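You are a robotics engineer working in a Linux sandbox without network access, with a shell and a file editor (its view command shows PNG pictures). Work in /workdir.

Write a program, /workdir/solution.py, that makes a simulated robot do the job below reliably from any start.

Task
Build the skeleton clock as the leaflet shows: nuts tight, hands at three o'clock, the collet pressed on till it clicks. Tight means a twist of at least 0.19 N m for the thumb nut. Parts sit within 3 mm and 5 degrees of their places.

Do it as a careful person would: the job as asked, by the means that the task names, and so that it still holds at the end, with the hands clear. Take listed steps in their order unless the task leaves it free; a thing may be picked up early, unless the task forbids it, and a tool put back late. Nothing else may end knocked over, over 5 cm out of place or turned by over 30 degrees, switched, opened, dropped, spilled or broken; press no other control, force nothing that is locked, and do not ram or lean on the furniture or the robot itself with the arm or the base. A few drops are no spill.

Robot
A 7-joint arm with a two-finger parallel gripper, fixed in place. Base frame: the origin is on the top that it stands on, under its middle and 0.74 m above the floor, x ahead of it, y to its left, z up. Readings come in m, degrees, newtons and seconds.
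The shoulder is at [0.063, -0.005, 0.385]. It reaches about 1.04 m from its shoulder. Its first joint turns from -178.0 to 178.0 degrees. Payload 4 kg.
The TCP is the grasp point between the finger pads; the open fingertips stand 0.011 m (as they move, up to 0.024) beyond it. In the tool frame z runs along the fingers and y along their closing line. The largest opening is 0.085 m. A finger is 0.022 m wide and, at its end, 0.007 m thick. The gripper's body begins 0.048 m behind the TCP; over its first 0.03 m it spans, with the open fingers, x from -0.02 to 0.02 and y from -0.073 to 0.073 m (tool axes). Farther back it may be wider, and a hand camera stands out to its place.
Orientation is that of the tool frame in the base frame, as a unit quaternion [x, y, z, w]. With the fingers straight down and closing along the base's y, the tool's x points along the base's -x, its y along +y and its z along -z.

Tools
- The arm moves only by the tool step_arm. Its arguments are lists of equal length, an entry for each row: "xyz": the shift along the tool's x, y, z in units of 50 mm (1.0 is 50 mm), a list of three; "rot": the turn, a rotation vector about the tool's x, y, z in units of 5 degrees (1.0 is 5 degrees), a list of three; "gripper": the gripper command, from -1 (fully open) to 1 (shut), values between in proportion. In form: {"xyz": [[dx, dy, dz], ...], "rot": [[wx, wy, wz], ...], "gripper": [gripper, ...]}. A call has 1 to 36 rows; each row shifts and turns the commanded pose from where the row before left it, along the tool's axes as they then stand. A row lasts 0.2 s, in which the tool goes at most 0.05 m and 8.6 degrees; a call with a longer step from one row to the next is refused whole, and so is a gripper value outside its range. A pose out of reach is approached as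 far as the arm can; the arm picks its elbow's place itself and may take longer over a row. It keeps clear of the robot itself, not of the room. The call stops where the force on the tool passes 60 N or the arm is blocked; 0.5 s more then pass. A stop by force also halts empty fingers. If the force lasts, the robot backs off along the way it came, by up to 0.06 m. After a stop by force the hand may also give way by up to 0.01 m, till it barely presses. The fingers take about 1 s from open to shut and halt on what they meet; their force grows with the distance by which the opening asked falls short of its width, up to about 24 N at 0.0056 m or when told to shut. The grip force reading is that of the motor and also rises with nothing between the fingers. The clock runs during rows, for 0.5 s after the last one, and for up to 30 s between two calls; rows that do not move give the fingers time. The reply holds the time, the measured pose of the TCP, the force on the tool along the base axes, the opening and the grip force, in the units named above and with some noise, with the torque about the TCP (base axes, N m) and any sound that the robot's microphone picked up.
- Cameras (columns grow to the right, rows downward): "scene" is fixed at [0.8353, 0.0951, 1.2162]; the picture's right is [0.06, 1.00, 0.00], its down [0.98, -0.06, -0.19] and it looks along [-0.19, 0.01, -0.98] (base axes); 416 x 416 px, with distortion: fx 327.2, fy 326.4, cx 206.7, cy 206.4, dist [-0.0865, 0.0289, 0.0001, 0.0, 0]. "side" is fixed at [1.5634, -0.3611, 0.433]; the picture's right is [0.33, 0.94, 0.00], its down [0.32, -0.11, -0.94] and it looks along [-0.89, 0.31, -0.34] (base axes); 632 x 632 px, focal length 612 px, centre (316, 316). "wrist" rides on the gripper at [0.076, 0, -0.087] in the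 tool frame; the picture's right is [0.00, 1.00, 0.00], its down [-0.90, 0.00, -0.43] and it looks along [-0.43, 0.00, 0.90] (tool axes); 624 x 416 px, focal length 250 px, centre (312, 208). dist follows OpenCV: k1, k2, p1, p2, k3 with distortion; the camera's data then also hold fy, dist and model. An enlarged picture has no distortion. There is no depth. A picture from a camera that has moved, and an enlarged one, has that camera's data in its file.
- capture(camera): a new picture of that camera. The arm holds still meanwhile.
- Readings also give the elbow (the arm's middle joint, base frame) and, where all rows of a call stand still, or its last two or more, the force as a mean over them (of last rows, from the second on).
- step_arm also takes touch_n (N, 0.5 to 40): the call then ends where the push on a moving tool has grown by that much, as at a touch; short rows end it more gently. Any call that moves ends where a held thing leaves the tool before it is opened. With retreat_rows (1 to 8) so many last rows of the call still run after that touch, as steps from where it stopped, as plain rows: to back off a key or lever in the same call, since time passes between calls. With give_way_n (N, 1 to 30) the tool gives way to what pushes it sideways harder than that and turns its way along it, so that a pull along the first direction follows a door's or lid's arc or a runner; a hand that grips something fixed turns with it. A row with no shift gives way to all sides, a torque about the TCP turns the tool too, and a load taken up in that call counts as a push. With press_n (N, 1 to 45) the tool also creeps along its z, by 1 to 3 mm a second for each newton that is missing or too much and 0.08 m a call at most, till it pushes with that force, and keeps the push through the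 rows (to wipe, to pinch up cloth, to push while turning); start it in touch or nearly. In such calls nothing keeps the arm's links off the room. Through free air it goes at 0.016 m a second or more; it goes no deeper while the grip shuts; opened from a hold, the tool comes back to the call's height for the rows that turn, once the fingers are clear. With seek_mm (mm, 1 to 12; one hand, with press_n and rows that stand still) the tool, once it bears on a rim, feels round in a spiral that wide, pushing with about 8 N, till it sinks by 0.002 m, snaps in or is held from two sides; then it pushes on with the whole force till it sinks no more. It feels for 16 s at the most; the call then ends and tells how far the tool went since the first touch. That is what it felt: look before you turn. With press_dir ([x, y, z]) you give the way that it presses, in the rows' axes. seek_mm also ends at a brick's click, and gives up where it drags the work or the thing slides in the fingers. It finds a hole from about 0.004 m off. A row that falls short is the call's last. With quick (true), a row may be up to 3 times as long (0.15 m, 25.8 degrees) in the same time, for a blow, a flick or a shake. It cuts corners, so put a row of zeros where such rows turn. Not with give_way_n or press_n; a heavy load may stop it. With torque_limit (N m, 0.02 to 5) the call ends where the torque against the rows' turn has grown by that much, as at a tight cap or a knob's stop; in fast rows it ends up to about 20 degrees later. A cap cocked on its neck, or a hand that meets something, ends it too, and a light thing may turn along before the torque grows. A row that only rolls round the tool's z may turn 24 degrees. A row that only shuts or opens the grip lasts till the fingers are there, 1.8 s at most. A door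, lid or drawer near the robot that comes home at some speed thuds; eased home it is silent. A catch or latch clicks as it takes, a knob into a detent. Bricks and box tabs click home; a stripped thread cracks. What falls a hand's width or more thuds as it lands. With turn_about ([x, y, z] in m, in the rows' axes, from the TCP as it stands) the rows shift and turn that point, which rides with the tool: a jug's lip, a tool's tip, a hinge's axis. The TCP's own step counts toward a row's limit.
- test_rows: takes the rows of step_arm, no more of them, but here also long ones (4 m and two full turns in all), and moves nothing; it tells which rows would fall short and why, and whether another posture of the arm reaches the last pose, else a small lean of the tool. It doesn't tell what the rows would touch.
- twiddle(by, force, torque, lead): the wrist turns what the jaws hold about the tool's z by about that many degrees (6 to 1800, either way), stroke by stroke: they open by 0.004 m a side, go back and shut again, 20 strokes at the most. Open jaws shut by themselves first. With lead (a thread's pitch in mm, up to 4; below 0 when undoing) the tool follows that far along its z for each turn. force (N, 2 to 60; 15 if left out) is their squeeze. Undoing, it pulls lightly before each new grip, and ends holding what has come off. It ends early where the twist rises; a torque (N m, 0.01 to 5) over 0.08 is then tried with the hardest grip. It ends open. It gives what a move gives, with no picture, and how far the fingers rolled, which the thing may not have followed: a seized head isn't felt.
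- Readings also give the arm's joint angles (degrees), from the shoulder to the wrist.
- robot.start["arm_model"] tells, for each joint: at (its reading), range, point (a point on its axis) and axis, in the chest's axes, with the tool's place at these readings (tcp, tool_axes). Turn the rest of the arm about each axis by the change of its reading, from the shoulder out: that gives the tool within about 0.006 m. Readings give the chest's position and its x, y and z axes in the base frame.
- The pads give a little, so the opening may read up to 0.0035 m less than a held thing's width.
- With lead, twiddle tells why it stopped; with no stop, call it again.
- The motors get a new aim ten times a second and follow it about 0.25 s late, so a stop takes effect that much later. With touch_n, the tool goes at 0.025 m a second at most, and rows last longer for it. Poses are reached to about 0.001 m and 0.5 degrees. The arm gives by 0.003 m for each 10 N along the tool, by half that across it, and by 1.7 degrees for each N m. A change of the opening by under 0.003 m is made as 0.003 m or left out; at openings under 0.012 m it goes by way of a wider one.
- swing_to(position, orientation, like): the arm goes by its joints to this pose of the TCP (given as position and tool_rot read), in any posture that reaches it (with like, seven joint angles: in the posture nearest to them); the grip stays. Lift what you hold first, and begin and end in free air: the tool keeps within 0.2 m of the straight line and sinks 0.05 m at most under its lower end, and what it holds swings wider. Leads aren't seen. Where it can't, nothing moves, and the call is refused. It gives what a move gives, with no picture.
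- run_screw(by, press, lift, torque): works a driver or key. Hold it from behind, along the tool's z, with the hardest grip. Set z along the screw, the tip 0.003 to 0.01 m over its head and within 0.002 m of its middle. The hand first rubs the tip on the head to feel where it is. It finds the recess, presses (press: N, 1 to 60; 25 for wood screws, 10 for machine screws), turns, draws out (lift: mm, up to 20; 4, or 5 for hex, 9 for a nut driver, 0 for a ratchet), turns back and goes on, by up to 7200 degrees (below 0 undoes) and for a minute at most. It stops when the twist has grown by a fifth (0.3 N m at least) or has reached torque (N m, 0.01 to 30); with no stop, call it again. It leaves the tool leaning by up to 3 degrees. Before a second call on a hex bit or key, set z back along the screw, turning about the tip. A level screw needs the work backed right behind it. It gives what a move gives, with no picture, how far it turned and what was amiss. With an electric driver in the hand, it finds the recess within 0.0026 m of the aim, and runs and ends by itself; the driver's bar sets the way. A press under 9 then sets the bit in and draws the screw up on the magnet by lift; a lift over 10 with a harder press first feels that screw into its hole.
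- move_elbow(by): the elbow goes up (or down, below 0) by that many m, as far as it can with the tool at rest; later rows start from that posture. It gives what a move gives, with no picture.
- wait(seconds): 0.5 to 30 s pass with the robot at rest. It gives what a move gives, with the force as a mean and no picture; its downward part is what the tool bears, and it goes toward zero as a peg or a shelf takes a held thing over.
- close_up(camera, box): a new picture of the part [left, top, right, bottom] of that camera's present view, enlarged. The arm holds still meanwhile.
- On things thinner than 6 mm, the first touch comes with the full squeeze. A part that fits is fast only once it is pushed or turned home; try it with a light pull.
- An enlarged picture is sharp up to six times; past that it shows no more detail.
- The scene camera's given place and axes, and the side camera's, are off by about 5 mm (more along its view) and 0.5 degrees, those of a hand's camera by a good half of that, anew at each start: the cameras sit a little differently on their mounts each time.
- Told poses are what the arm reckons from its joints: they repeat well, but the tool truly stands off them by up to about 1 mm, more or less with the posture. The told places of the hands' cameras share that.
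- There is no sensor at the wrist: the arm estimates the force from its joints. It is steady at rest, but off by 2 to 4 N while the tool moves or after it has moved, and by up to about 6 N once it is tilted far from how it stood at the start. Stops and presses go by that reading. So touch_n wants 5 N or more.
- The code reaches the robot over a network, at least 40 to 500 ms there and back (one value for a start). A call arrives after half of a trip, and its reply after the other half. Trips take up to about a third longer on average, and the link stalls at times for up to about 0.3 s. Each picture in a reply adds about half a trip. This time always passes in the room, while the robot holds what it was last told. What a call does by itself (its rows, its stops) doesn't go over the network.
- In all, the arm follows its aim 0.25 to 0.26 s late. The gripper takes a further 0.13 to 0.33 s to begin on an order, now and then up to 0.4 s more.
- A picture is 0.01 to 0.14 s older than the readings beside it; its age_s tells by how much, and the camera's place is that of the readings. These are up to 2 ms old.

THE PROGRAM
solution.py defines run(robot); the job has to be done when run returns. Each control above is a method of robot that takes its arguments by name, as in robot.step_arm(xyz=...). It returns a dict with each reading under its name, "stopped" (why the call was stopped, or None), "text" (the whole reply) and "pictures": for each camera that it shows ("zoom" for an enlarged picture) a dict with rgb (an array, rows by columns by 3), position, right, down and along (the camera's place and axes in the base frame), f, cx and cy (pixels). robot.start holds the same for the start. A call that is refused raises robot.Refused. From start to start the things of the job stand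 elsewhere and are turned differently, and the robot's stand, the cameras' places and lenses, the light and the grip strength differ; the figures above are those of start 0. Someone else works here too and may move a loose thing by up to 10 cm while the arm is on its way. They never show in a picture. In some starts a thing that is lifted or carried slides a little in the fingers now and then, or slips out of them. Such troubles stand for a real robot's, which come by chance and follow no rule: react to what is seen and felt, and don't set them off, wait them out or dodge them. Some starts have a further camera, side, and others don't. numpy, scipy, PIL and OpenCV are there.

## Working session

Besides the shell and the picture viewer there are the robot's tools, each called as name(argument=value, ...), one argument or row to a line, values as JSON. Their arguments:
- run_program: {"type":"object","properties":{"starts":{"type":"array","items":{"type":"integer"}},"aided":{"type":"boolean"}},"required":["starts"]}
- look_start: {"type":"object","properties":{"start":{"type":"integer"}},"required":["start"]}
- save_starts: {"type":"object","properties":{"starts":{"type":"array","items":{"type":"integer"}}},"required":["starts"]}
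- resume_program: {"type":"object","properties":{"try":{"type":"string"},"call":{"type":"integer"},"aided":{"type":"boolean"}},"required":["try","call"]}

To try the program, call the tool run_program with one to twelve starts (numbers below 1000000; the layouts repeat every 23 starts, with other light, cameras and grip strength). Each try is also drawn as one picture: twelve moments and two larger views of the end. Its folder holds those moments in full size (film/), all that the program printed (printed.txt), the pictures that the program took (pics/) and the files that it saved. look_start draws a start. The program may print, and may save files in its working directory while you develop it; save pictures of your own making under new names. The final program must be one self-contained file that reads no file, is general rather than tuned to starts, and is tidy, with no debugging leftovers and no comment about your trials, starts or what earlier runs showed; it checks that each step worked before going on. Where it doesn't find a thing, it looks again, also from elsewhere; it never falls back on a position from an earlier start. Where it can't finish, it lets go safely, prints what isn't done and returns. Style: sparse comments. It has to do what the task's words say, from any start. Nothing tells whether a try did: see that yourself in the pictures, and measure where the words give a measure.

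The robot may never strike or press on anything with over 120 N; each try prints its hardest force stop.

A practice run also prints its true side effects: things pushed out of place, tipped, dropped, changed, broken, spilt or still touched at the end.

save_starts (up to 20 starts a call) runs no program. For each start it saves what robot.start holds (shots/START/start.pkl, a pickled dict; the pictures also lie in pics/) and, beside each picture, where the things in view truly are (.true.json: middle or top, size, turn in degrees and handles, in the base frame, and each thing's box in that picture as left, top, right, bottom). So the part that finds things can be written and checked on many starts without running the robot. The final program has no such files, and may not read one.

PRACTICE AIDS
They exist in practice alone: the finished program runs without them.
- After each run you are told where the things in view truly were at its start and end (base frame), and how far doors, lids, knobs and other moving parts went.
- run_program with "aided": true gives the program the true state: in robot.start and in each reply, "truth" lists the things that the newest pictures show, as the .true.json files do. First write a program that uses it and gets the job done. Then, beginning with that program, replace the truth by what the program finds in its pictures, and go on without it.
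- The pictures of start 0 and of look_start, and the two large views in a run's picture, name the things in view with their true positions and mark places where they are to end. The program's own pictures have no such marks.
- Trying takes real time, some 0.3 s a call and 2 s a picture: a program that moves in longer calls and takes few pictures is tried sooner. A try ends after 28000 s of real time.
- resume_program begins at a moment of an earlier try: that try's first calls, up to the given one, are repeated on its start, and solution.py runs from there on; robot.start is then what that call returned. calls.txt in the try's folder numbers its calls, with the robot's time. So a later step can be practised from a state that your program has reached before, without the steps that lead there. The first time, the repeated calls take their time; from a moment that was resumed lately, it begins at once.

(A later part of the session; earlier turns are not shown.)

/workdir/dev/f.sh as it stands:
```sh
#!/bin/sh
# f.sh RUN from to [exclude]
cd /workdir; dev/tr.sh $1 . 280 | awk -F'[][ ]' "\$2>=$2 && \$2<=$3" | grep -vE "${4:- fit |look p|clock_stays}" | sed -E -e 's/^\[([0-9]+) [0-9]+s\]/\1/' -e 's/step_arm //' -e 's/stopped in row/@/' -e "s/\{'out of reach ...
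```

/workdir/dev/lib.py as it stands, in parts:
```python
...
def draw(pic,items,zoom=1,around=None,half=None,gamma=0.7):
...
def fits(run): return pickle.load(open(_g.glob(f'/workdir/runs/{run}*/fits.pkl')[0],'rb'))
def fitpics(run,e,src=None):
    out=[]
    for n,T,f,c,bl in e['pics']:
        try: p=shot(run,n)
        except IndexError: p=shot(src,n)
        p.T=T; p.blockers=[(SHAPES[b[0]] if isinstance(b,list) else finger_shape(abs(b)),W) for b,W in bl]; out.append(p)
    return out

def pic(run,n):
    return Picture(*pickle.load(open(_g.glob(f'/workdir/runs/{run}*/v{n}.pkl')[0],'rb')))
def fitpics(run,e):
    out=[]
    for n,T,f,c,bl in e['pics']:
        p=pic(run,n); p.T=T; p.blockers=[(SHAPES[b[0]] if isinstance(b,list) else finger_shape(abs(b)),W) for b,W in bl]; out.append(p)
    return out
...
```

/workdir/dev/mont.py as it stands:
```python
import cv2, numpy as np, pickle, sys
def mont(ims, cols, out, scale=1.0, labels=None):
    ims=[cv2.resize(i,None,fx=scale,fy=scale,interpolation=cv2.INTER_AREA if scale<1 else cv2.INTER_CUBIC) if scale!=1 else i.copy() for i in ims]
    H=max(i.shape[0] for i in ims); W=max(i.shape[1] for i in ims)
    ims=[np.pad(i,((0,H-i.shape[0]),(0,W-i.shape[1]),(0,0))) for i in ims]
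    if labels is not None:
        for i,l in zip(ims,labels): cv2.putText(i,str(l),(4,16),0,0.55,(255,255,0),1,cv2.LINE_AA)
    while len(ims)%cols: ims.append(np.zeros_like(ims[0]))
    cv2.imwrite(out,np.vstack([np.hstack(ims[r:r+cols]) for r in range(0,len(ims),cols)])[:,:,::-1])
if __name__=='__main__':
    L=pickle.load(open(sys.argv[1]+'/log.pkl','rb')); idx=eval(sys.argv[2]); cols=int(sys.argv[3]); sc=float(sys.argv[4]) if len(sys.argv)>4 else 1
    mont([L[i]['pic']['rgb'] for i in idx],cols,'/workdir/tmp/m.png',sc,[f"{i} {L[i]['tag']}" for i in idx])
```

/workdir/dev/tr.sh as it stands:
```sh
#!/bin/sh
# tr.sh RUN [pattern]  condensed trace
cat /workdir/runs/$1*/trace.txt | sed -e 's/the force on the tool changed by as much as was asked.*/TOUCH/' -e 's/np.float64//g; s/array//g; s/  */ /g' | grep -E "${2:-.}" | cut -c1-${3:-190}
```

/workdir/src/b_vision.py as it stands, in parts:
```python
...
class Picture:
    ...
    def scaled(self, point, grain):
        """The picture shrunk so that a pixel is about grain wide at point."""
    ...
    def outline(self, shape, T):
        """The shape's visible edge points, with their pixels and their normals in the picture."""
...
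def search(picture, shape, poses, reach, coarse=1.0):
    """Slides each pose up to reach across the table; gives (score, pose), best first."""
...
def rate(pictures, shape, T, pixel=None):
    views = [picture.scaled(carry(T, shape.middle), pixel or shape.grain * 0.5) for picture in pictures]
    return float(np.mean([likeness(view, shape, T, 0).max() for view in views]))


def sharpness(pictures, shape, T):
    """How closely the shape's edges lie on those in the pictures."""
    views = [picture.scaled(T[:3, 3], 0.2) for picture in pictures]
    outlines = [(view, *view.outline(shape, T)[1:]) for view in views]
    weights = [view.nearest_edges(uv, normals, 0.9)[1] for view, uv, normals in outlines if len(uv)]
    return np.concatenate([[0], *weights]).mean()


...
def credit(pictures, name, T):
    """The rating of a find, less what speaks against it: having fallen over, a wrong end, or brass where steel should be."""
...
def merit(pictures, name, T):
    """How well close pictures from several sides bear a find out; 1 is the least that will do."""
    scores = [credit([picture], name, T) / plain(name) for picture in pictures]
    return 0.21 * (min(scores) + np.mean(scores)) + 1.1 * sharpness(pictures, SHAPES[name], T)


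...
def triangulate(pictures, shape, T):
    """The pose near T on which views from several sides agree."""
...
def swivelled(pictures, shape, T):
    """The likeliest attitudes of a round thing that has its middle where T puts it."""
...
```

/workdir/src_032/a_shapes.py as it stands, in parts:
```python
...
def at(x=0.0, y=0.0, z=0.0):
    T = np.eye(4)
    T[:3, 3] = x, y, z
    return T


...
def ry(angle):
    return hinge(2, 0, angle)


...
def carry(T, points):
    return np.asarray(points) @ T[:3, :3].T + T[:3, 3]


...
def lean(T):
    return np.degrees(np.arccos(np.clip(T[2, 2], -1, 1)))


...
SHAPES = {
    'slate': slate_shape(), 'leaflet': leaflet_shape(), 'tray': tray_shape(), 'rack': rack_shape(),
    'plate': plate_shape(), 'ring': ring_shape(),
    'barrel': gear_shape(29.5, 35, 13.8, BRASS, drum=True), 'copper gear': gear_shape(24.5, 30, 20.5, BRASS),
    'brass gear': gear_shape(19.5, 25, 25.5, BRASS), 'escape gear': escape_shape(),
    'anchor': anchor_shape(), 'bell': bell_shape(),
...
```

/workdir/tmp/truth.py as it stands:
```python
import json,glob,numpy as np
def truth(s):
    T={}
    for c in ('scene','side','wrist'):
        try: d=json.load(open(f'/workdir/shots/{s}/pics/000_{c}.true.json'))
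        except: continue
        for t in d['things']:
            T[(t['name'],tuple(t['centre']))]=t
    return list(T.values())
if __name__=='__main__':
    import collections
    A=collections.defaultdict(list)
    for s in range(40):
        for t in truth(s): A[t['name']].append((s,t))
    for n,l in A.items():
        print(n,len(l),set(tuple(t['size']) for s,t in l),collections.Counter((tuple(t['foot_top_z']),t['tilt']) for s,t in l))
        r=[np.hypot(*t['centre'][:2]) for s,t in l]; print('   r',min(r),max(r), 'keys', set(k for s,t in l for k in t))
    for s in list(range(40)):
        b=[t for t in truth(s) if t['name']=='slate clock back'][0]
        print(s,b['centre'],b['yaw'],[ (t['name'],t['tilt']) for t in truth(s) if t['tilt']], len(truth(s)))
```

```bash
cd /workdir; dev/f.sh 032_start101 205 219 'fit (fallen|triang|refresh|gauge)|look p|clock_st' 200; echo; dev/f.sh 032_start102 81 94 'fit |look p|clock_st' 200; echo; dev/f.sh 032_start107 245 300 'fit |look p|clock_st' 170; cat > tmp/g2.py <<'E'
exec(open('/workdir/dev/lib.py').read())
ims=[]
for run,ns in (('032_start101',(217,219)),('032_start102',(92,)),('032_start107',())):
    for n in ns:
        try: ims.append(cv2.resize(pic(run,n).rgb,(624,416)))
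        except Exception as e: print(e)
mont(ims,2,'/workdir/tmp/m.png',1,['']*len(ims))
E
ls runs/032_start107/v2[6-9]*.pkl runs/032_start101/v21*.pkl runs/032_start102/v9*.pkl
```

```text
205 fit confirm anchor #428 [487. -72.8 16.2] yaw 44.8 lean 0.3 moved [-0.3 0.1 0.1] 0.5 score 1.09
205 fit confirm anchor #429 [486.9 -72.7 16.5] yaw 44.7 lean 0.3 moved [ 0.2 -0.3 0.1] 0.3 score 1.09
205 fit confirm anchor #430 [486.1 -72.2 23.4] yaw 44.8 lean 0.4 moved [-0.6 0.2 -0. ] 0.3 score 0.28
205 confirm anchor OK [-0.1 -0.4 0.1] yaw 0.0 lean 0.3
205 STEP plate cpu 134
206 14 [ 323.2 -268. 158.9] F [-0.5 2.1 0. ] w 59.9 [-41 32 7 119 -8 30 -5] 
207 fit <genexpr> plate #431 [ 244.5 -327.3 0. ] yaw 42.5 lean 0.0 moved [-1. -1.8 0. ] 0.9 score 0.61
207 fit <genexpr> plate #432 [ 245.6 -330.4 -0. ] yaw -134.8 lean 0.0 moved [-2.7 -1.3 -0. ] 1.2 score 0.58
207 fit <genexpr> plate #433 [ 262.6 -328.7 21. ] yaw 45.2 lean 0.0 moved [ 1.3 1.1 -0. ] 0.4 score 1.00
207 fit <genexpr> plate #434 [ 255.5 -321.6 21. ] yaw -134.8 lean 0.0 moved [ 1.2 1.1 -0. ] 1.2 score 0.88
207 fit <genexpr> plate #435 [ 262.6 -328.7 21. ] yaw 45.2 lean 0.0 moved [ 1.3 1.1 -0. ] 0.4 score 1.01
207 fit <genexpr> plate #436 [ 255.5 -321.6 21. ] yaw -134.8 lean 0.0 moved [ 1.2 1.1 -0. ] 1.2 score 0.88
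207 identified 3s plate [ 262.6 -328.7 21. ] lean 0 1.01 1
207 grasp 0.2s cost 2.0 [-57.6 407.6 43.2 12.8 0. -0. ] -> [-16.7 527.8 85.7 -28.6 0. 0. ] hold at [ 0. 0. -4.5] 
208 11 [ 276.7 -344.5 74. ] F [-2.6 -1.3 -0.1] w 32.0 [-57 46 2 115 -4 20 17] 
209 grasp 0.2s cost 1.6 [-57.7 407.7 42.2 12.8 0. -0. ] -> [-16.7 527.8 85.7 -28.6 0.1 0. ] hold at [-0. 0. -4.5] 
210 3 [ 277.3 -344.7 54.6] F [-0.6 0.6 -0.5] w 19.3 [-56 48 2 114 -4 17 16] 
211 3 [ 277.1 -344.7 54.5] F [-1.9 -0.4 0.1] w 19.3 [-57 48 1 114 -4 17 17] 
212 4 T [ 277.6 -345. 41.7] F [-2. 1.4 -0.1] w 19.3 [-57 50 1 114 -4 16 17] 
213 1 [ 278.1 -344.8 41.8] F [-2.9 0.6 1.8] w 12.1 [-57 50 2 114 -4 16 17] 
214 3 [ 277.9 -344.3 63.6] F [-1.6 0.1 -3.3] w 12.1 [-56 47 2 115 -4 18 17] 
215 28 [ 420. -258.4 91.3] F [-1.4 1.8 -0.5] w 0.0 [-32 45 6 108 -8 28 -2] @ 14: the held thing left the tool; the commanded pose is now the measured one {'stopped in row 14': 'the held thing left the
215 SETBACK the plate slipped out
215 STEP plate cpu 139
216 9 [ 457.6 -180.7 148.1] F [-1.5 -1. -0.5] w 60.5 [-21 38 5 108 -6 34 -6] 
217 fit <genexpr> plate #439 [ 375.8 -262.6 -0. ] yaw 36.7 lean 0.0 moved [-1.2 2.3 -0. ] 1.6 score 0.58
217 fit <genexpr> plate #440 [ 372.8 -261.8 0. ] yaw -143.9 lean 0.0 moved [ 0.8 -1.1 0. ] 1.5 score 0.55
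217 fit <genexpr> plate #441 [ 385.5 -264. 9. ] yaw 40.4 lean 0.0 moved [ 2.6 -0.1 0. ] 2.0 score 0.92
217 fit <genexpr> plate #442 [ 379. -256.4 9. ] yaw -139.9 lean 0.0 moved [ 2.3 -0.4 0. ] 2.6 score 0.81
217 fit <genexpr> plate #443 [ 392.7 -263.8 21. ] yaw 41.0 lean 0.0 moved [-1.5 1.6 -0. ] 2.6 score 0.92
217 fit <genexpr> plate #444 [ 390.2 -261.1 21. ] yaw -138.4 lean 0.0 moved [ 1.1 -0.3 0. ] 4.0 score 0.77
218 11 [ 316.6 -316.9 110.3] F [-1.7 0.1 -0.2] w 60.5 [-49 41 3 114 -5 25 17] 
219 identified 6s plate [ 386.7 -263.1 14.1] lean 5 1.14 2
219 SETBACK no way to take the plate
219 STEP plate cpu 159

81 confirm pillar OK [ 1.1 -0.2 -0. ] yaw -45.3 lean 0.2
81 STEP pillar cpu 94
82 19 [ 179.9 -244.9 141.5] F [-0.4 0.5 0.5] w 60.2 [-66 28 -2 138 4 14 44] 
83 identified 0s pillar [ 218.5 -167.8 9. ] lean 0 0.97 1
83 grasp 0.3s cost 2.5 [-46.6 231.7 55.7 14.9 -5. -0. ] -> [-11.9 620.5 62.6 0.7 -5. 0. ] hold at [ 0. 0. -14.] 
84 10 [ 223.4 -170. 106.8] F [0.6 1. 0.8] w 35.8 [-42 35 4 141 -7 9 21] 
85 grasp 0.3s cost 1.9 [-46.6 232. 55.9 14.9 -5. -0. ] -> [-11.9 620.5 62.6 0.7 -4.9 0. ] hold at [ 0. -0. -14.] 
86 3 [ 221.4 -169.6 88.7] F [-0.5 0.2 1.2] w 23.0 [-43 39 3 142 -7 4 21] 
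87 8 T [ 219.7 -168.6 55.9] F [0.3 0.5 0.6] w 23.0 [-45 46 1 142 -7 -3 21] 
88 1 [ 219.6 -168.4 55.9] F [0.6 0.5 0.9] w 15.4 [-44 46 1 142 -7 -4 21] 
89 3 [ 219.5 -168.2 77.7] F [0.7 1.1 0.7] w 15.4 [-44 42 2 143 -7 0 21] 
90 36 [ 667.4 -129.6 176.7] F [ 0.1 -1.3 0.2] w 0.0 [-10 58 5 55 -4 72 3] @ 35: the held thing left the tool; the commanded pose is now the measured one {'stopped in row 35': 'the held thing left the 
90 SETBACK the pillar slipped out
90 STEP pillar cpu 96
91 11 [ 490. -192.2 205.3] F [0.6 1. 0.9] w 40.0 [-22 35 4 98 -3 47 15] {'heard': 'thud, thud'}
91 SOUND thud, thud
93 16 [536.8 -68.6 204.6] F [1.2 0.6 0.7] w 40.0 [ 6 37 22 97 -17 49 -54] 

245 confirm plate OK [-0.5 0.1 0.1] yaw 0.0 lean 0.2
245 STEP bell cpu 166
246 move_elbow 0 {'by': 0.2} [628.6 -5.3 116.7] F [1. 1.6 0.2] w 19.1 [ 6 53 12 79 -13 49 -35] OOR 'row 1'}
247 18 [ 302.4 -213. 126.2] F [-1.5 0.7 -2. ] w 60.5 [-36 33 7 130 -13 17 -2] 
249 10 [ 155.2 -309.9 116.2] F [ 1.2 -0.3 -1.8] w 60.5 [-71 35 3 130 -6 15 22] 
250 identified 5s bell [ 223.8 -279.3 -1.2] lean 0 0.88 2
250 grasp 0.2s cost 0.5 [-59.6 323.8 45. 15. 0. -0. ] -> [ 13.6 468. 81.6 1.7 -0. -0. ] hold at [-0. -0. -3.] 
251 7 [ 223.2 -279.6 76.2] F [ 0.2 -0.5 -0.5] w 34.6 [-59 42 1 130 -5 8 20] 
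252 grasp 0.2s cost 0.5 [-59.6 323.8 45. 15. 0. -0. ] -> [ 13.6 468. 81.6 1.7 -0. -0. ] hold at [ 0. 0. -3.] 
253 3 [ 223.3 -279.6 56.9] F [-0.1 -0.1 0.4] w 21.2 [-60 46 0 130 -5 4 20] 
254 3 [ 223.3 -280.9 58.1] F [-1.2 -0.5 0.6] w 21.2 [-60 45 1 130 -5 5 20] 
255 3 [ 223.4 -279.8 57.9] F [-0.2 -0.7 1.1] w 21.2 [-60 45 1 130 -5 5 20] 
256 4 T [ 222.7 -279.9 44.7] F [-0.3 -0.1 -0.4] w 21.2 [-60 48 0 130 -4 2 20] 
257 1 [ 222.7 -279.8 44.7] F [-0.3 -0.1 -0.2] w 13.7 [-60 48 0 130 -4 2 20] 
258 3 [ 222.5 -279.1 67.4] F [ 0.3 -0.7 -1.3] w 13.7 [-60 44 1 130 -4 6 20] 
259 36 [498.8 82.9 140.6] F [ 1. -0.3 -1.9] w 13.7 [ 8 40 -3 106 3 35 0] 
260 6 [515.7 108.8 174.8] F [-1.1 0.6 -1.1] w 0.0 [ 11 38 -4 100 3 42 -1] @ 5: the held thing left the tool; the commanded pose is now the measured one {'stopped in row 5
260 SETBACK the bell slipped out
260 STEP bell cpu 171
261 11 [562.6 -70.2 204.5] F [ 0.1 0.5 -0.2] w 40.0 [-9 39 -1 90 1 51 11] 
263 16 [575.5 62.8 204.7] F [ 0.2 2.1 -1.6] w 40.0 [ 17 40 17 88 -14 53 -57] 
265 15 [518.4 27.8 191.1] F [ 0. -1.8 -1.5] w 40.0 [ 2 30 -2 116 3 20 -4] 
267 15 [579.1 -1.1 204.2] F [-0.7 0.7 0.2] w 40.0 [-14 42 -22 87 18 54 54] 
269 16 [550.4 129.3 204.4] F [0.9 0.1 0. ] w 40.0 [ 12 39 -4 90 4 51 -14] 
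271 8 [591.7 30.9 207.7] F [-1.9 -0.9 -2. ] w 40.0 [ 1 50 -4 68 3 74 -2] 
272 seating [ 3.3 1.6 -1.6] [-0.1 -0.6 1. ] drift [-4.4 5.7]
273 9 [520.5 22.5 139.8] F [ 1.2 1.1 -0.6] w 60.1 [ -1 41 -6 102 7 37 5] 
275 9 [470.5 149.6 134.5] F [-0.4 2.3 -2.6] w 60.1 [ 18 40 -3 108 4 33 -15] 
276 SETBACK the bell is not where it was
277 8 [480.8 187.9 189.8] F [-0.1 -1.1 -0.2] w 60.1 [ 21 36 -5 101 4 44 -14] 
278 discover 10s fallen bell:0.29/171@506,63 
279 7 [480. 150.2 140.5] F [-0.9 -0.6 -1.5] w 60.1 [ 17 40 -3 106 3 34 -14] 
281 10 [508.4 -18.6 130.8] F [ 0.1 1.6 -0.4] w 60.1 [ -6 41 -5 106 6 34 6] 
282 SETBACK the bell is not where it was
283 25 [ 197.7 -196.4 450.3] F [ 2. -2.6 -0.9] w 60.1 [-30 -11 20 108 4 83 -6] 
292 overview p292
292 discover 2s leaflet:1.29 
292 discover 6s fallen MISSING ['bell']
293 33 [758.7 -54.9 131.7] F [ 0.4 -1.5 -1. ] w 60.1 [ -1 71 12 34 -12 76 -21] 
294 SETBACK the bell is not where it was
295 16 [741.9 336.9 125.7] F [ 0.9 -0.2 -1.8] w 60.1 [ 33 70 12 41 -4 57 -27] 
297 9 [698.2 450.4 121. ] F [-1.1 -0.8 -0.5] w 60.1 [37 72 4 35 -2 58 -6] 
298 SETBACK the bell is not where it was
299 11 [798.4 475.9 81.1] F [ 1.2 -0.8 -1.1] w 60.1 [28 76 -8 50 0 9 12] 
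300 SETBACK the bell is not where it was
runs/032_start101/v217.pkl
runs/032_start101/v219.pkl
runs/032_start102/v92.pkl
runs/032_start102/v94.pkl
runs/032_start102/v96.pkl
runs/032_start102/v98.pkl
runs/032_start107/v26.pkl
runs/032_start107/v262.pkl
runs/032_start107/v264.pkl
runs/032_start107/v266.pkl
runs/032_start107/v268.pkl
runs/032_start107/v270.pkl
runs/032_start107/v272.pkl
runs/032_start107/v274.pkl
runs/032_start107/v276.pkl
runs/032_start107/v278.pkl
runs/032_start107/v280.pkl
runs/032_start107/v282.pkl
runs/032_start107/v292.pkl
runs/032_start107/v294.pkl
runs/032_start107/v296.pkl
runs/032_start107/v298.pkl
```

```bash
cd /workdir; cat > tmp/g2.py <<'E'
exec(open('/workdir/dev/lib.py').read())
ims=[]
for run,ns in (('032_start101',(217,219)),('032_start107',(274,276,280,282))):
    for n in ns: ims.append(cv2.resize(pic(run,n).rgb,(624,416)))
mont(ims,2,'/workdir/tmp/m.png',1,['']*len(ims))
E
python3 tmp/g2.py
```

```text
(no output)
```

View /workdir/tmp/m.png

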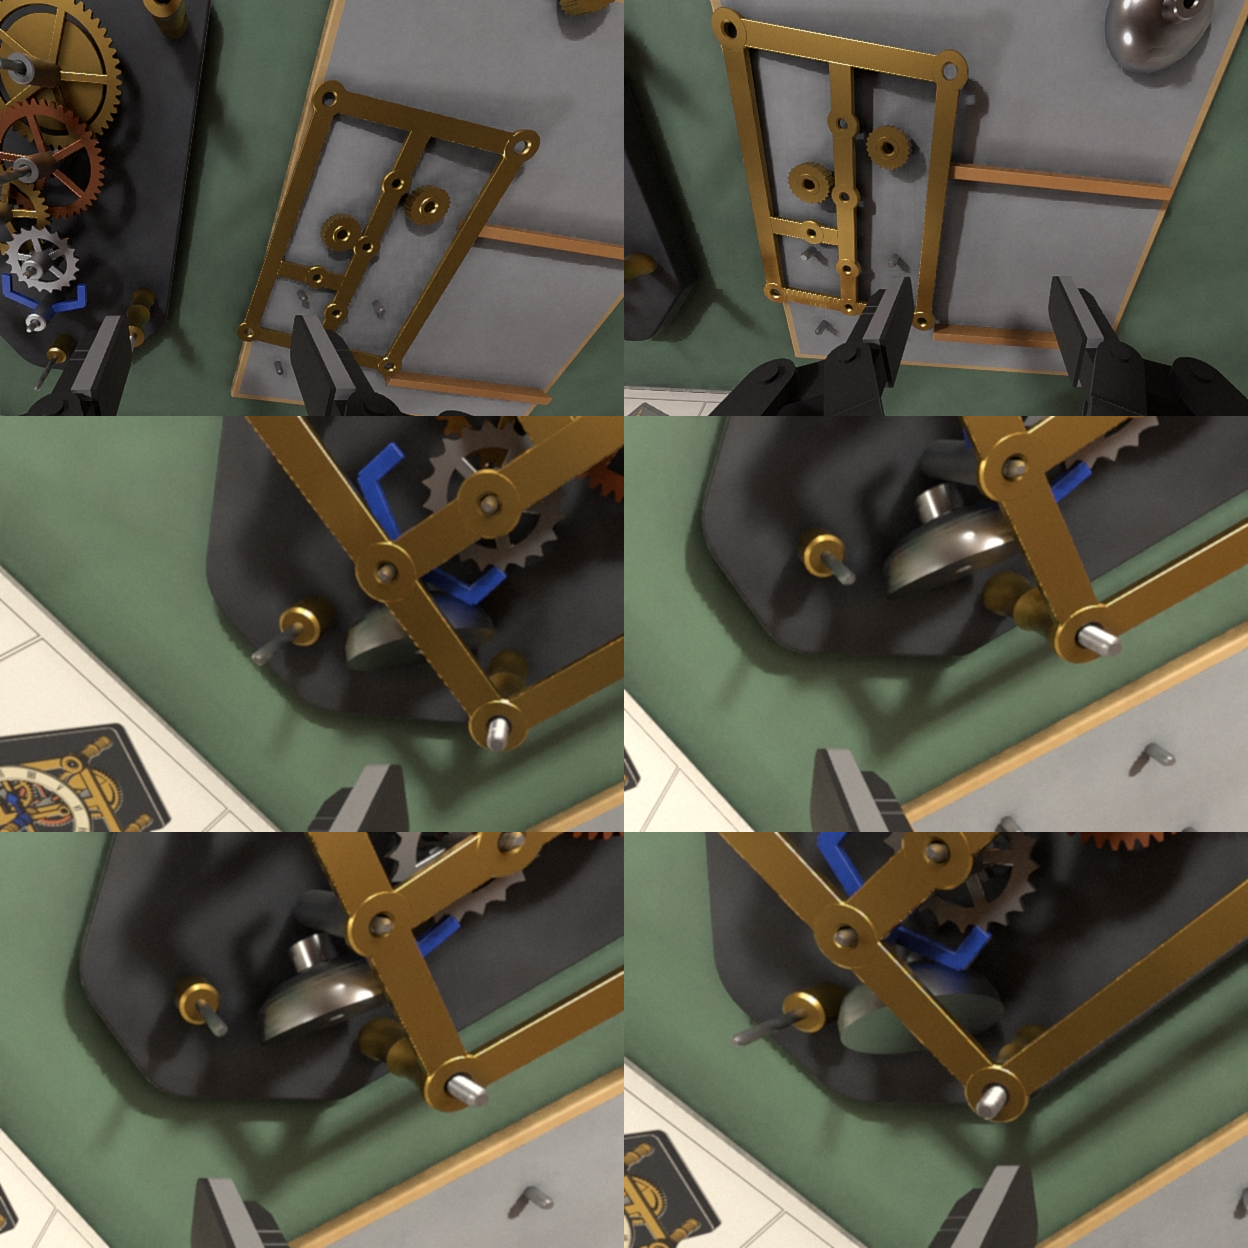

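```bash
cd /workdir; python3 - <<'E'
import glob,re
for f in sorted(glob.glob('runs/0{28,29,30,31,32}_*/trace.txt'.replace('{28,29,30,31,32}','[23][0-9]'))):
    run=f.split('/')[1]
    if int(run[:3])<28: continue
    L=open(f).read().split('\n')
    for i,l in enumerate(L):
        m=re.search(r'SETBACK the (.*) slipped out',l)
        if m:
            prev=[x for x in L[max(0,i-6):i] if 'step_arm' in x or 'twiddle' in x]
            if not prev: continue
            p=re.search(r'\[ *(-?[\d.]+) +(-?[\d.]+) +(-?[\d.]+) *\] F',prev[-1]); n0=int(l[1:].split()[0])
            nxt=next((x for x in L[i:] if re.search(r'\] confirm %s OK'%m.group(1),x)),None)
            idn=next((x for x in L[i:] if 'identified' in x and m.group(1) in x),'')
            print(run,m.group(1),p.groups() if p else '', 'twiddle' if 'twiddle' in prev[-1] else '', '-> ok after %d'%(int(nxt[1:].split()[0])-n0) if nxt else '-> FAIL', re.sub(r'.*identified \d+s [a-z ]+','',idn)[:45])
E
```

```text
028_start44 escape gear ('773.8', '-113.7', '89.3')  -> ok after 22 [ 775.9 -114.7   -0. ] lean 0 0.56 1
028_start44 nut ('282.6', '-552.4', '55.5')  -> FAIL [ 282.9 -552.8   24. ] lean 92 0.73 2
028_start44 nut ('156.3', '-547.1', '46.8')  -> FAIL 
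028_start56 nut ('377.2', '-202.1', '156.3')  -> ok after 27 [ 352.9 -273.7    9. ] lean 0 1.00 1
028_start56 nut ('491.9', '-226.7', '156.9')  -> ok after 39 [ 416.  -373.3    9. ] lean 0 0.87 1
028_start56 nut ('416.', '-373.2', '66.')  -> ok after 29 [ 469.4 -280.4    9. ] lean 0 0.95 2
028_start56 nut ('261.1', '-517.8', '99.4')  -> ok after 22 [ 417.  -372.4    9. ] lean 0 0.91 1
028_start56 nut ('672.1', '-126.1', '104.1') twiddle -> FAIL [ 233.  -374.8    6.8] lean 99 0.92 2
028_start59 copper gear ('622.8', '33.4', '184.8')  -> ok after 20 [658.8  88.5  13.2] lean 41 0.95 2
029_start16 anchor ('731.8', '106.4', '191.')  -> FAIL [742.7 133.2  14.1] lean 90 0.89 2
029_start27 bell ('305.8', '-369.3', '172.1')  -> ok after 20 [ 307.4 -371.8    8.1] lean 0 0.79 2
030_start12 escape gear ('793.3', '279.5', '193.9')  -> FAIL [803.6 338.9  36.8] lean 136 0.77 2
030_start16 minute hand ('870.9', '158.2', '59.5')  -> ok after 22 [879.7 156.3   8.7] lean 0 1.24 2
030_start19 plate ('347.1', '-251.6', '150.9')  -> ok after 34 [ 274.  -247.    21.7] lean 0 0.91 2
030_start27 escape gear ('657.1', '-57.6', '190.')  -> FAIL 
030_start45 ring ('730.9', '286.7', '158.7')  -> ok after 21 [747.  333.4   9.7] lean 0 1.26 2
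030_start82 bell ('626.1', '-145.4', '176.3')  -> ok after 31 [ 640.1 -172.7   -0.5] lean 0 0.94 2
030_start82 nut ('473.1', '-263.', '57.9')  -> ok after 24 [ 408.5 -191.7    9. ] lean 0 0.97 1
031_start34 pillar ('220.9', '-341.2', '116.6')  -> ok after 28 [ 188.5 -368.2    8. ] lean 90 0.88 2
031_start34 barrel ('592.', '165.5', '85.9')  -> ok after 20 [592.5 165.5   8.7] lean 0 1.04 2
031_start34 bell ('529.6', '-33.1', '205.8')  -> FAIL 
031_start36 pillar ('235.4', '-103.2', '120.')  -> FAIL [217.2 -86.5   6.6] lean 75 0.99 2
031_start38 brass gear ('785.2', '96.7', '87.4')  -> ok after 24 [785.9  97.    8.3] lean 0 0.99 2
031_start38 escape gear ('624.7', '129.2', '150.1')  -> ok after 58 [711.9 101.1   4.8] lean 66 0.60 2
031_start44 pillar ('663.5', '-196.7', '102.5')  -> FAIL [ 664.1 -186.6   15.5] lean 0 0.99 2
031_start44 anchor ('754.', '20.6', '130.1')  -> ok after 25 [783.4  45.2   9. ] lean 0 1.10 1
031_start44 bell ('412.1', '-268.2', '115.7')  -> ok after 37 [ 398.1 -291.9   15.1] lean 16 0.79 2
031_start44 bell ('400.8', '-264.4', '115.3')  -> ok after 24 [ 398.4 -286.7   14.6] lean 14 0.76 2
031_start56 anchor ('787.2', '95.9', '94.7')  -> ok after 22 [793.7  93.8   8.8] lean 0 1.08 2
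031_start82 hour hand ('597.5', '372.7', '37.8')  -> ok after 44 [595.8 381.6   6.3] lean 89 1.10 2
032_start101 barrel ('607.3', '77.9', '124.7')  -> ok after 21 [610.  103.1   8.5] lean 0 1.03 2
032_start101 plate ('420.', '-258.4', '91.3')  -> FAIL [ 386.7 -263.1   14.1] lean 5 1.14 2
032_start102 pillar ('667.4', '-129.6', '176.7')  -> FAIL 
032_start103 bell ('357.5', '-384.5', '116.1')  -> ok after 19 [ 341.7 -398.3    8.4] lean 0 0.82 2
032_start104 nut ('417.1', '-51.3', '104.1') twiddle -> ok after 78 [445.  -14.4  55.7] lean 67 1.10 2
032_start104 nut ('419.7', '-48.3', '103.9') twiddle -> ok after 29 [423.6 -52.1  68.1] lean 0 0.64 2
032_start105 nut ('636.6', '-74.9', '110.1') twiddle -> FAIL [ 347.  -258.4   20.3] lean 105 0.88 2
032_start106 barrel ('581.9', '68.4', '140.4')  -> ok after 33 [580.4  92.1   7. ] lean 19 1.01 2
032_start106 nut ('264.8', '-378.9', '96.4')  -> ok after 88 [ 239.9 -395.6   -0.5] lean 0 0.98 2
032_start106 nut ('628.5', '-96.6', '110.1') twiddle -> ok after 69 [ 670.3 -114.7   11.5] lean 90 0.89 2
032_start107 copper gear ('708.9', '131.2', '124.9')  -> ok after 33 [730.6 163.5  17. ] lean 48 0.91 2
032_start107 bell ('515.7', '108.8', '174.8')  -> FAIL 
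```

```bash
cd /workdir; cat > tmp/g3.py <<'E'
exec(open('/workdir/dev/lib.py').read())
run='032_start107'; L=fits(run); P={}
for e in L:
    n=e['pics'][-1][0]
    if n in (274,276,280,282) and n not in P: P[n]=fitpics(run,e)[-1]
sh=SHAPES['bell']; ps=[P[274],P[276]]
T=at(527,71,35)@ry(120)@at(*-sh.middle)
res=[]
for T in swivelled([P[276],P[280]],sh,T):
    T=triangulate(ps,sh,T); res.append((merit(ps,'bell',T),T)); print('%.2f'%res[-1][0],carry(T,sh.middle),lean(T),T[:3,2],[round(credit([p],'bell',T),2) for p in P.values()],[round(rate([p],sh,T),2) for p in P.values()],sharpness(ps,sh,T))
T=max(res,key=itemgetter(0))[1]; pickle.dump(T,open('tmp/bell107.pkl','wb'))
for e in L:
    if e['who']=='triangulate' and e['pics'][-1][0] in (276,282): print(e['pics'][-1][0],e['name'],carry(e['T'],sh.middle).round(0),round(lean(e['T'])),'%.2f'%merit(fitpics(run,e),e['name'],e['T']))
mont([draw(p,[(sh,T)],420,carry(T,sh.middle),40,0.5) for p in P.values()],2,'/workdir/tmp/m.png',1,['']*4)
E
python3 tmp/g3.py
```

```text
-0.15 [524.98  81.24  54.85] 136.54412120112912 [ 0.65  0.24 -0.73] [np.float64(-0.22), np.float64(-0.27), np.float64(-0.29), np.float64(-0.41)] [0.13, 0.03, 0.01, -0.02] 0.16131071022229543
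0.63 [529.68  70.43  35.36] 118.23726716026465 [ 0.76  0.45 -0.47] [np.float64(0.1), np.float64(0.3), np.float64(0.23), np.float64(0.25)] [0.55, 0.63, 0.56, 0.65] 0.3920635413567784
-0.27 [533.1   81.54  43.29] 106.62559109013586 [ 0.42  0.86 -0.29] [np.float64(-0.48), np.float64(-0.05), np.float64(-0.09), np.float64(-0.45)] [-0.03, 0.25, 0.23, -0.0] 0.18189129782936517
-0.05 [525.96  79.35  59.9 ] 15.086279898460022 [ 0.26 -0.    0.97] [np.float64(-0.23), np.float64(-0.1), np.float64(-0.17), np.float64(-0.54)] [0.17, 0.18, 0.13, -0.14] 0.18174400928828305
276 bell [514. 110.  20.] 6 0.85
276 bell [514. 111.  21.] 9 1.04
276 bell [506. 112.  21.] 108 -0.03
276 bell [506.  64.  50.] 121 0.26
276 bell [484.  70.   6.] 109 0.76
276 bell [480. 106.   4.] 16 0.49
276 bell [480. 107.   4.] 10 0.58
276 bell [548.  93.  86.] 109 0.02
276 bell [551.  94.  87.] 124 0.06
276 bell [513. 114.  19.] 15 0.98
276 bell [512. 110.  22.] 15 0.76
276 bell [516. 110.  22.] 9 0.98
276 bell [523. 117.  36.] 17 0.02
282 bell [511.  72.  35.] 172 0.18
282 bell [511.  74.  40.] 167 0.47
282 bell [509.  67.  47.] 155 0.26
282 bell [516.  91.  77.] 113 0.02
282 bell [542.  54.  87.] 135 0.03
282 bell [511.  74.  40.] 163 0.48
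282 bell [512.  73.  44.] 150 0.46
282 bell [512.  73.  45.] 151 0.45
282 bell [516.  78.  48.] 166 0.38
```

View /workdir/tmp/m.png

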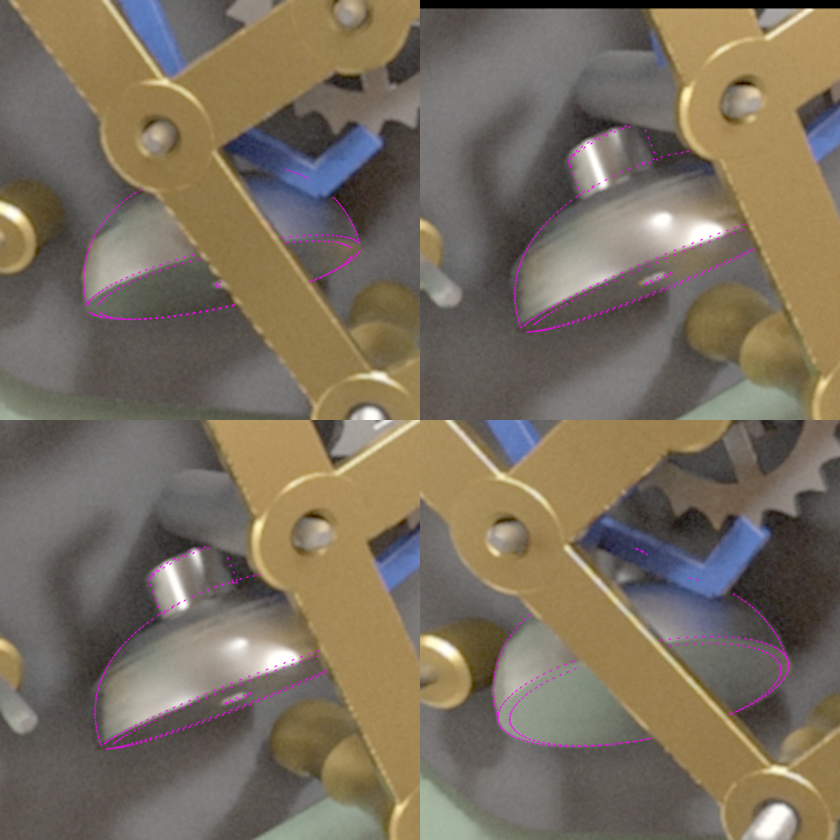

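```bash
cd /workdir; dev/f.sh 032_start105 512 530 'fit (fallen|refresh|<gen)|look p|clock_st' 170 | grep -v "fit triangulate" ; cat > tmp/g4.py <<'E'
exec(open('/workdir/dev/lib.py').read())
run='032_start105'; L=fits(run); ims=[]
for n in (518,305):
    e=[e for e in L if e['pics'][-1][0]==n and e['who']=='triangulate'][-1]; ps=fitpics(run,e); sh=SHAPES[e['name']]
    print(n,e['name'],carry(e['T'],sh.middle),lean(e['T']),merit(ps,e['name'],e['T']),[credit([p],e['name'],e['T']) for p in ps],sharpness(ps,sh,e['T']))
    ims+=[draw(p,[(sh,e['T'])],330,carry(e['T'],sh.middle),26) for p in ps]
mont(ims,3,'/workdir/tmp/m.png',1,['']*len(ims))
from collections import defaultdict
D=defaultdict(list)
for run in ('032_start100','032_start109'):
    for e in fits(run):
        if e['who'] in('gauge','confirm'):
            ps=fitpics(run,e); p=ps[0]; sh=SHAPES[e['name']]
            if rate(ps,sh,e['T'])<0.45: continue
            v=p.scaled(carry(e['T'],sh.middle),sh.grain/2); a=len(v.outline(sh,e['T'])[0]); v.blockers=[]; b=len(v.outline(sh,e['T'])[0]); D[e['who'],e['name']].append(a/max(b,1))
for k,v in sorted(D.items()): print(k,np.round(np.percentile(v,[0,25,50]),2),end='; ')
E
python3 tmp/g4.py
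```

```text
512 identified 3s collet [ 360.7 -384.5 7.9] lean 0 1.13 2
513 9 [ 290.7 -307.7 119.3] F [ 0.7 -1.4 -0.9] w 60.1 [-53 38 0 118 0 24 13] 
515 10 [ 396.7 -192.1 122. ] F [ 1.1 -0.2 -1.4] w 60.1 [-27 38 4 118 -5 25 -7] 
516 identified 7s nut [ 347. -258.4 20.3] lean 105 0.88 2
516 grasp 3.2s cost 62.7 [-42.1 402.8 35.7 -2.5 -30. -0. ] -> [-67.8 449.5 27.3 0. 34.7 -0. ] hold at [-0. -0. -4.5] ASIDE
517 11 [ 373.5 -285.5 72.5] F [-0.4 -2. 0.4] w 44.8 [-41 62 3 77 -3 71 1] 
518 SETBACK the views of the nut disagree
518 STEP nut cpu 328
519 11 [ 282.4 -316.5 124. ] F [ 1.1 -1.7 0.4] w 60.1 [-54 37 1 118 -2 24 15] 
521 10 [ 396.5 -190.1 118.4] F [2.6 0.2 1.1] w 60.1 [-27 38 4 118 -6 24 -6] 
522 SETBACK that is the collet
523 9 [ 417.3 -321. 118. ] F [ 2. -0.8 -1.1] w 60.1 [-38 45 7 99 -8 36 -4] 
524 SETBACK that is the collet
525 9 [ 288.3 -313.2 123.3] F [ 0.4 -2.1 0.1] w 60.1 [-52 38 2 118 -3 24 15] 
527 10 [ 396.9 -192. 121.7] F [ 2. -1.8 -0.1] w 60.1 [-26 38 5 118 -8 25 -5] 
528 identified 11s nut [ 347.1 -258.5 20.4] lean 104 0.89 2
528 grasp 2.0s cost 62.2 [-42.1 403. 35.8 -2.7 -30. -0. ] -> [-67.8 449.5 27.4 0. 34.4 -0. ] hold at [-0. -0. -4.5] ASIDE
529 11 [ 373.2 -286.1 72.9] F [ 0.1 -1.3 -0.3] w 44.8 [-41 62 5 77 -5 71 2] 
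530 SETBACK the views of the nut disagree
530 STEP nut cpu 352
518 nut [ 353.17 -263.19   17.17] 75.08536565049855 0.596580234864815 [np.float64(0.6884371852874756), np.float64(0.5247585391998291), np.float64(0.3787411665916443)] 0.2529953235744201
305 nut [ 489.36 -262.93   49.15] 179.99824952019603 0.23176594514684606 [np.float64(0.6080309963226318), np.float64(-0.038577490681782366)] 0.13237609399847386
('confirm', 'anchor') [0.93 0.93 0.95]; ('confirm', 'barrel') [0.92 0.93 0.94]; ('confirm', 'bell') [0.95 0.96 0.97]; ('confirm', 'brass gear') [0.93 0.93 0.94]; ('confirm', 'collet') [1. 1. 1.]; ('confirm', 'copper gear') [0.88 0.89 0.9 ]; ('confirm', 'escape gear') [0.83 0.83 0.83]; ('confirm', 'hour hand') [0.71 0.83 0.88]; ('confirm', 'minute hand') [0.51 0.53 0.75]; ('confirm', 'nut') [0.98 0.98 0.99]; ('confirm', 'pillar') [0.95 0.95 0.95]; ('confirm', 'plate') [0.55 0.59 0.62]; ('confirm', 'ring') [0.6  0.65 0.78]; ('gauge', 'anchor') [0.5  0.73 0.78]; ('gauge', 'barrel') [0.72 0.72 0.72]; ('gauge', 'bell') [0.86 0.89 0.92]; ('gauge', 'brass gear') [0.55 0.56 0.57]; ('gauge', 'collet') [0.67 0.86 0.96]; ('gauge', 'copper gear') [0.61 0.63 0.66]; ('gauge', 'escape gear') [0.43 0.44 0.47]; ('gauge', 'hour hand') [0.69 0.71 0.76]; ('gauge', 'minute hand') [0.49 0.49 0.68]; ('gauge', 'nut') [0.35 0.94 0.97]; ('gauge', 'pillar') [0.87 0.88 0.9 ]; ('gauge', 'plate') [0.45 0.46 0.5 ]; ('gauge', 'ring') [0.42 0.43 0.62]; 
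```

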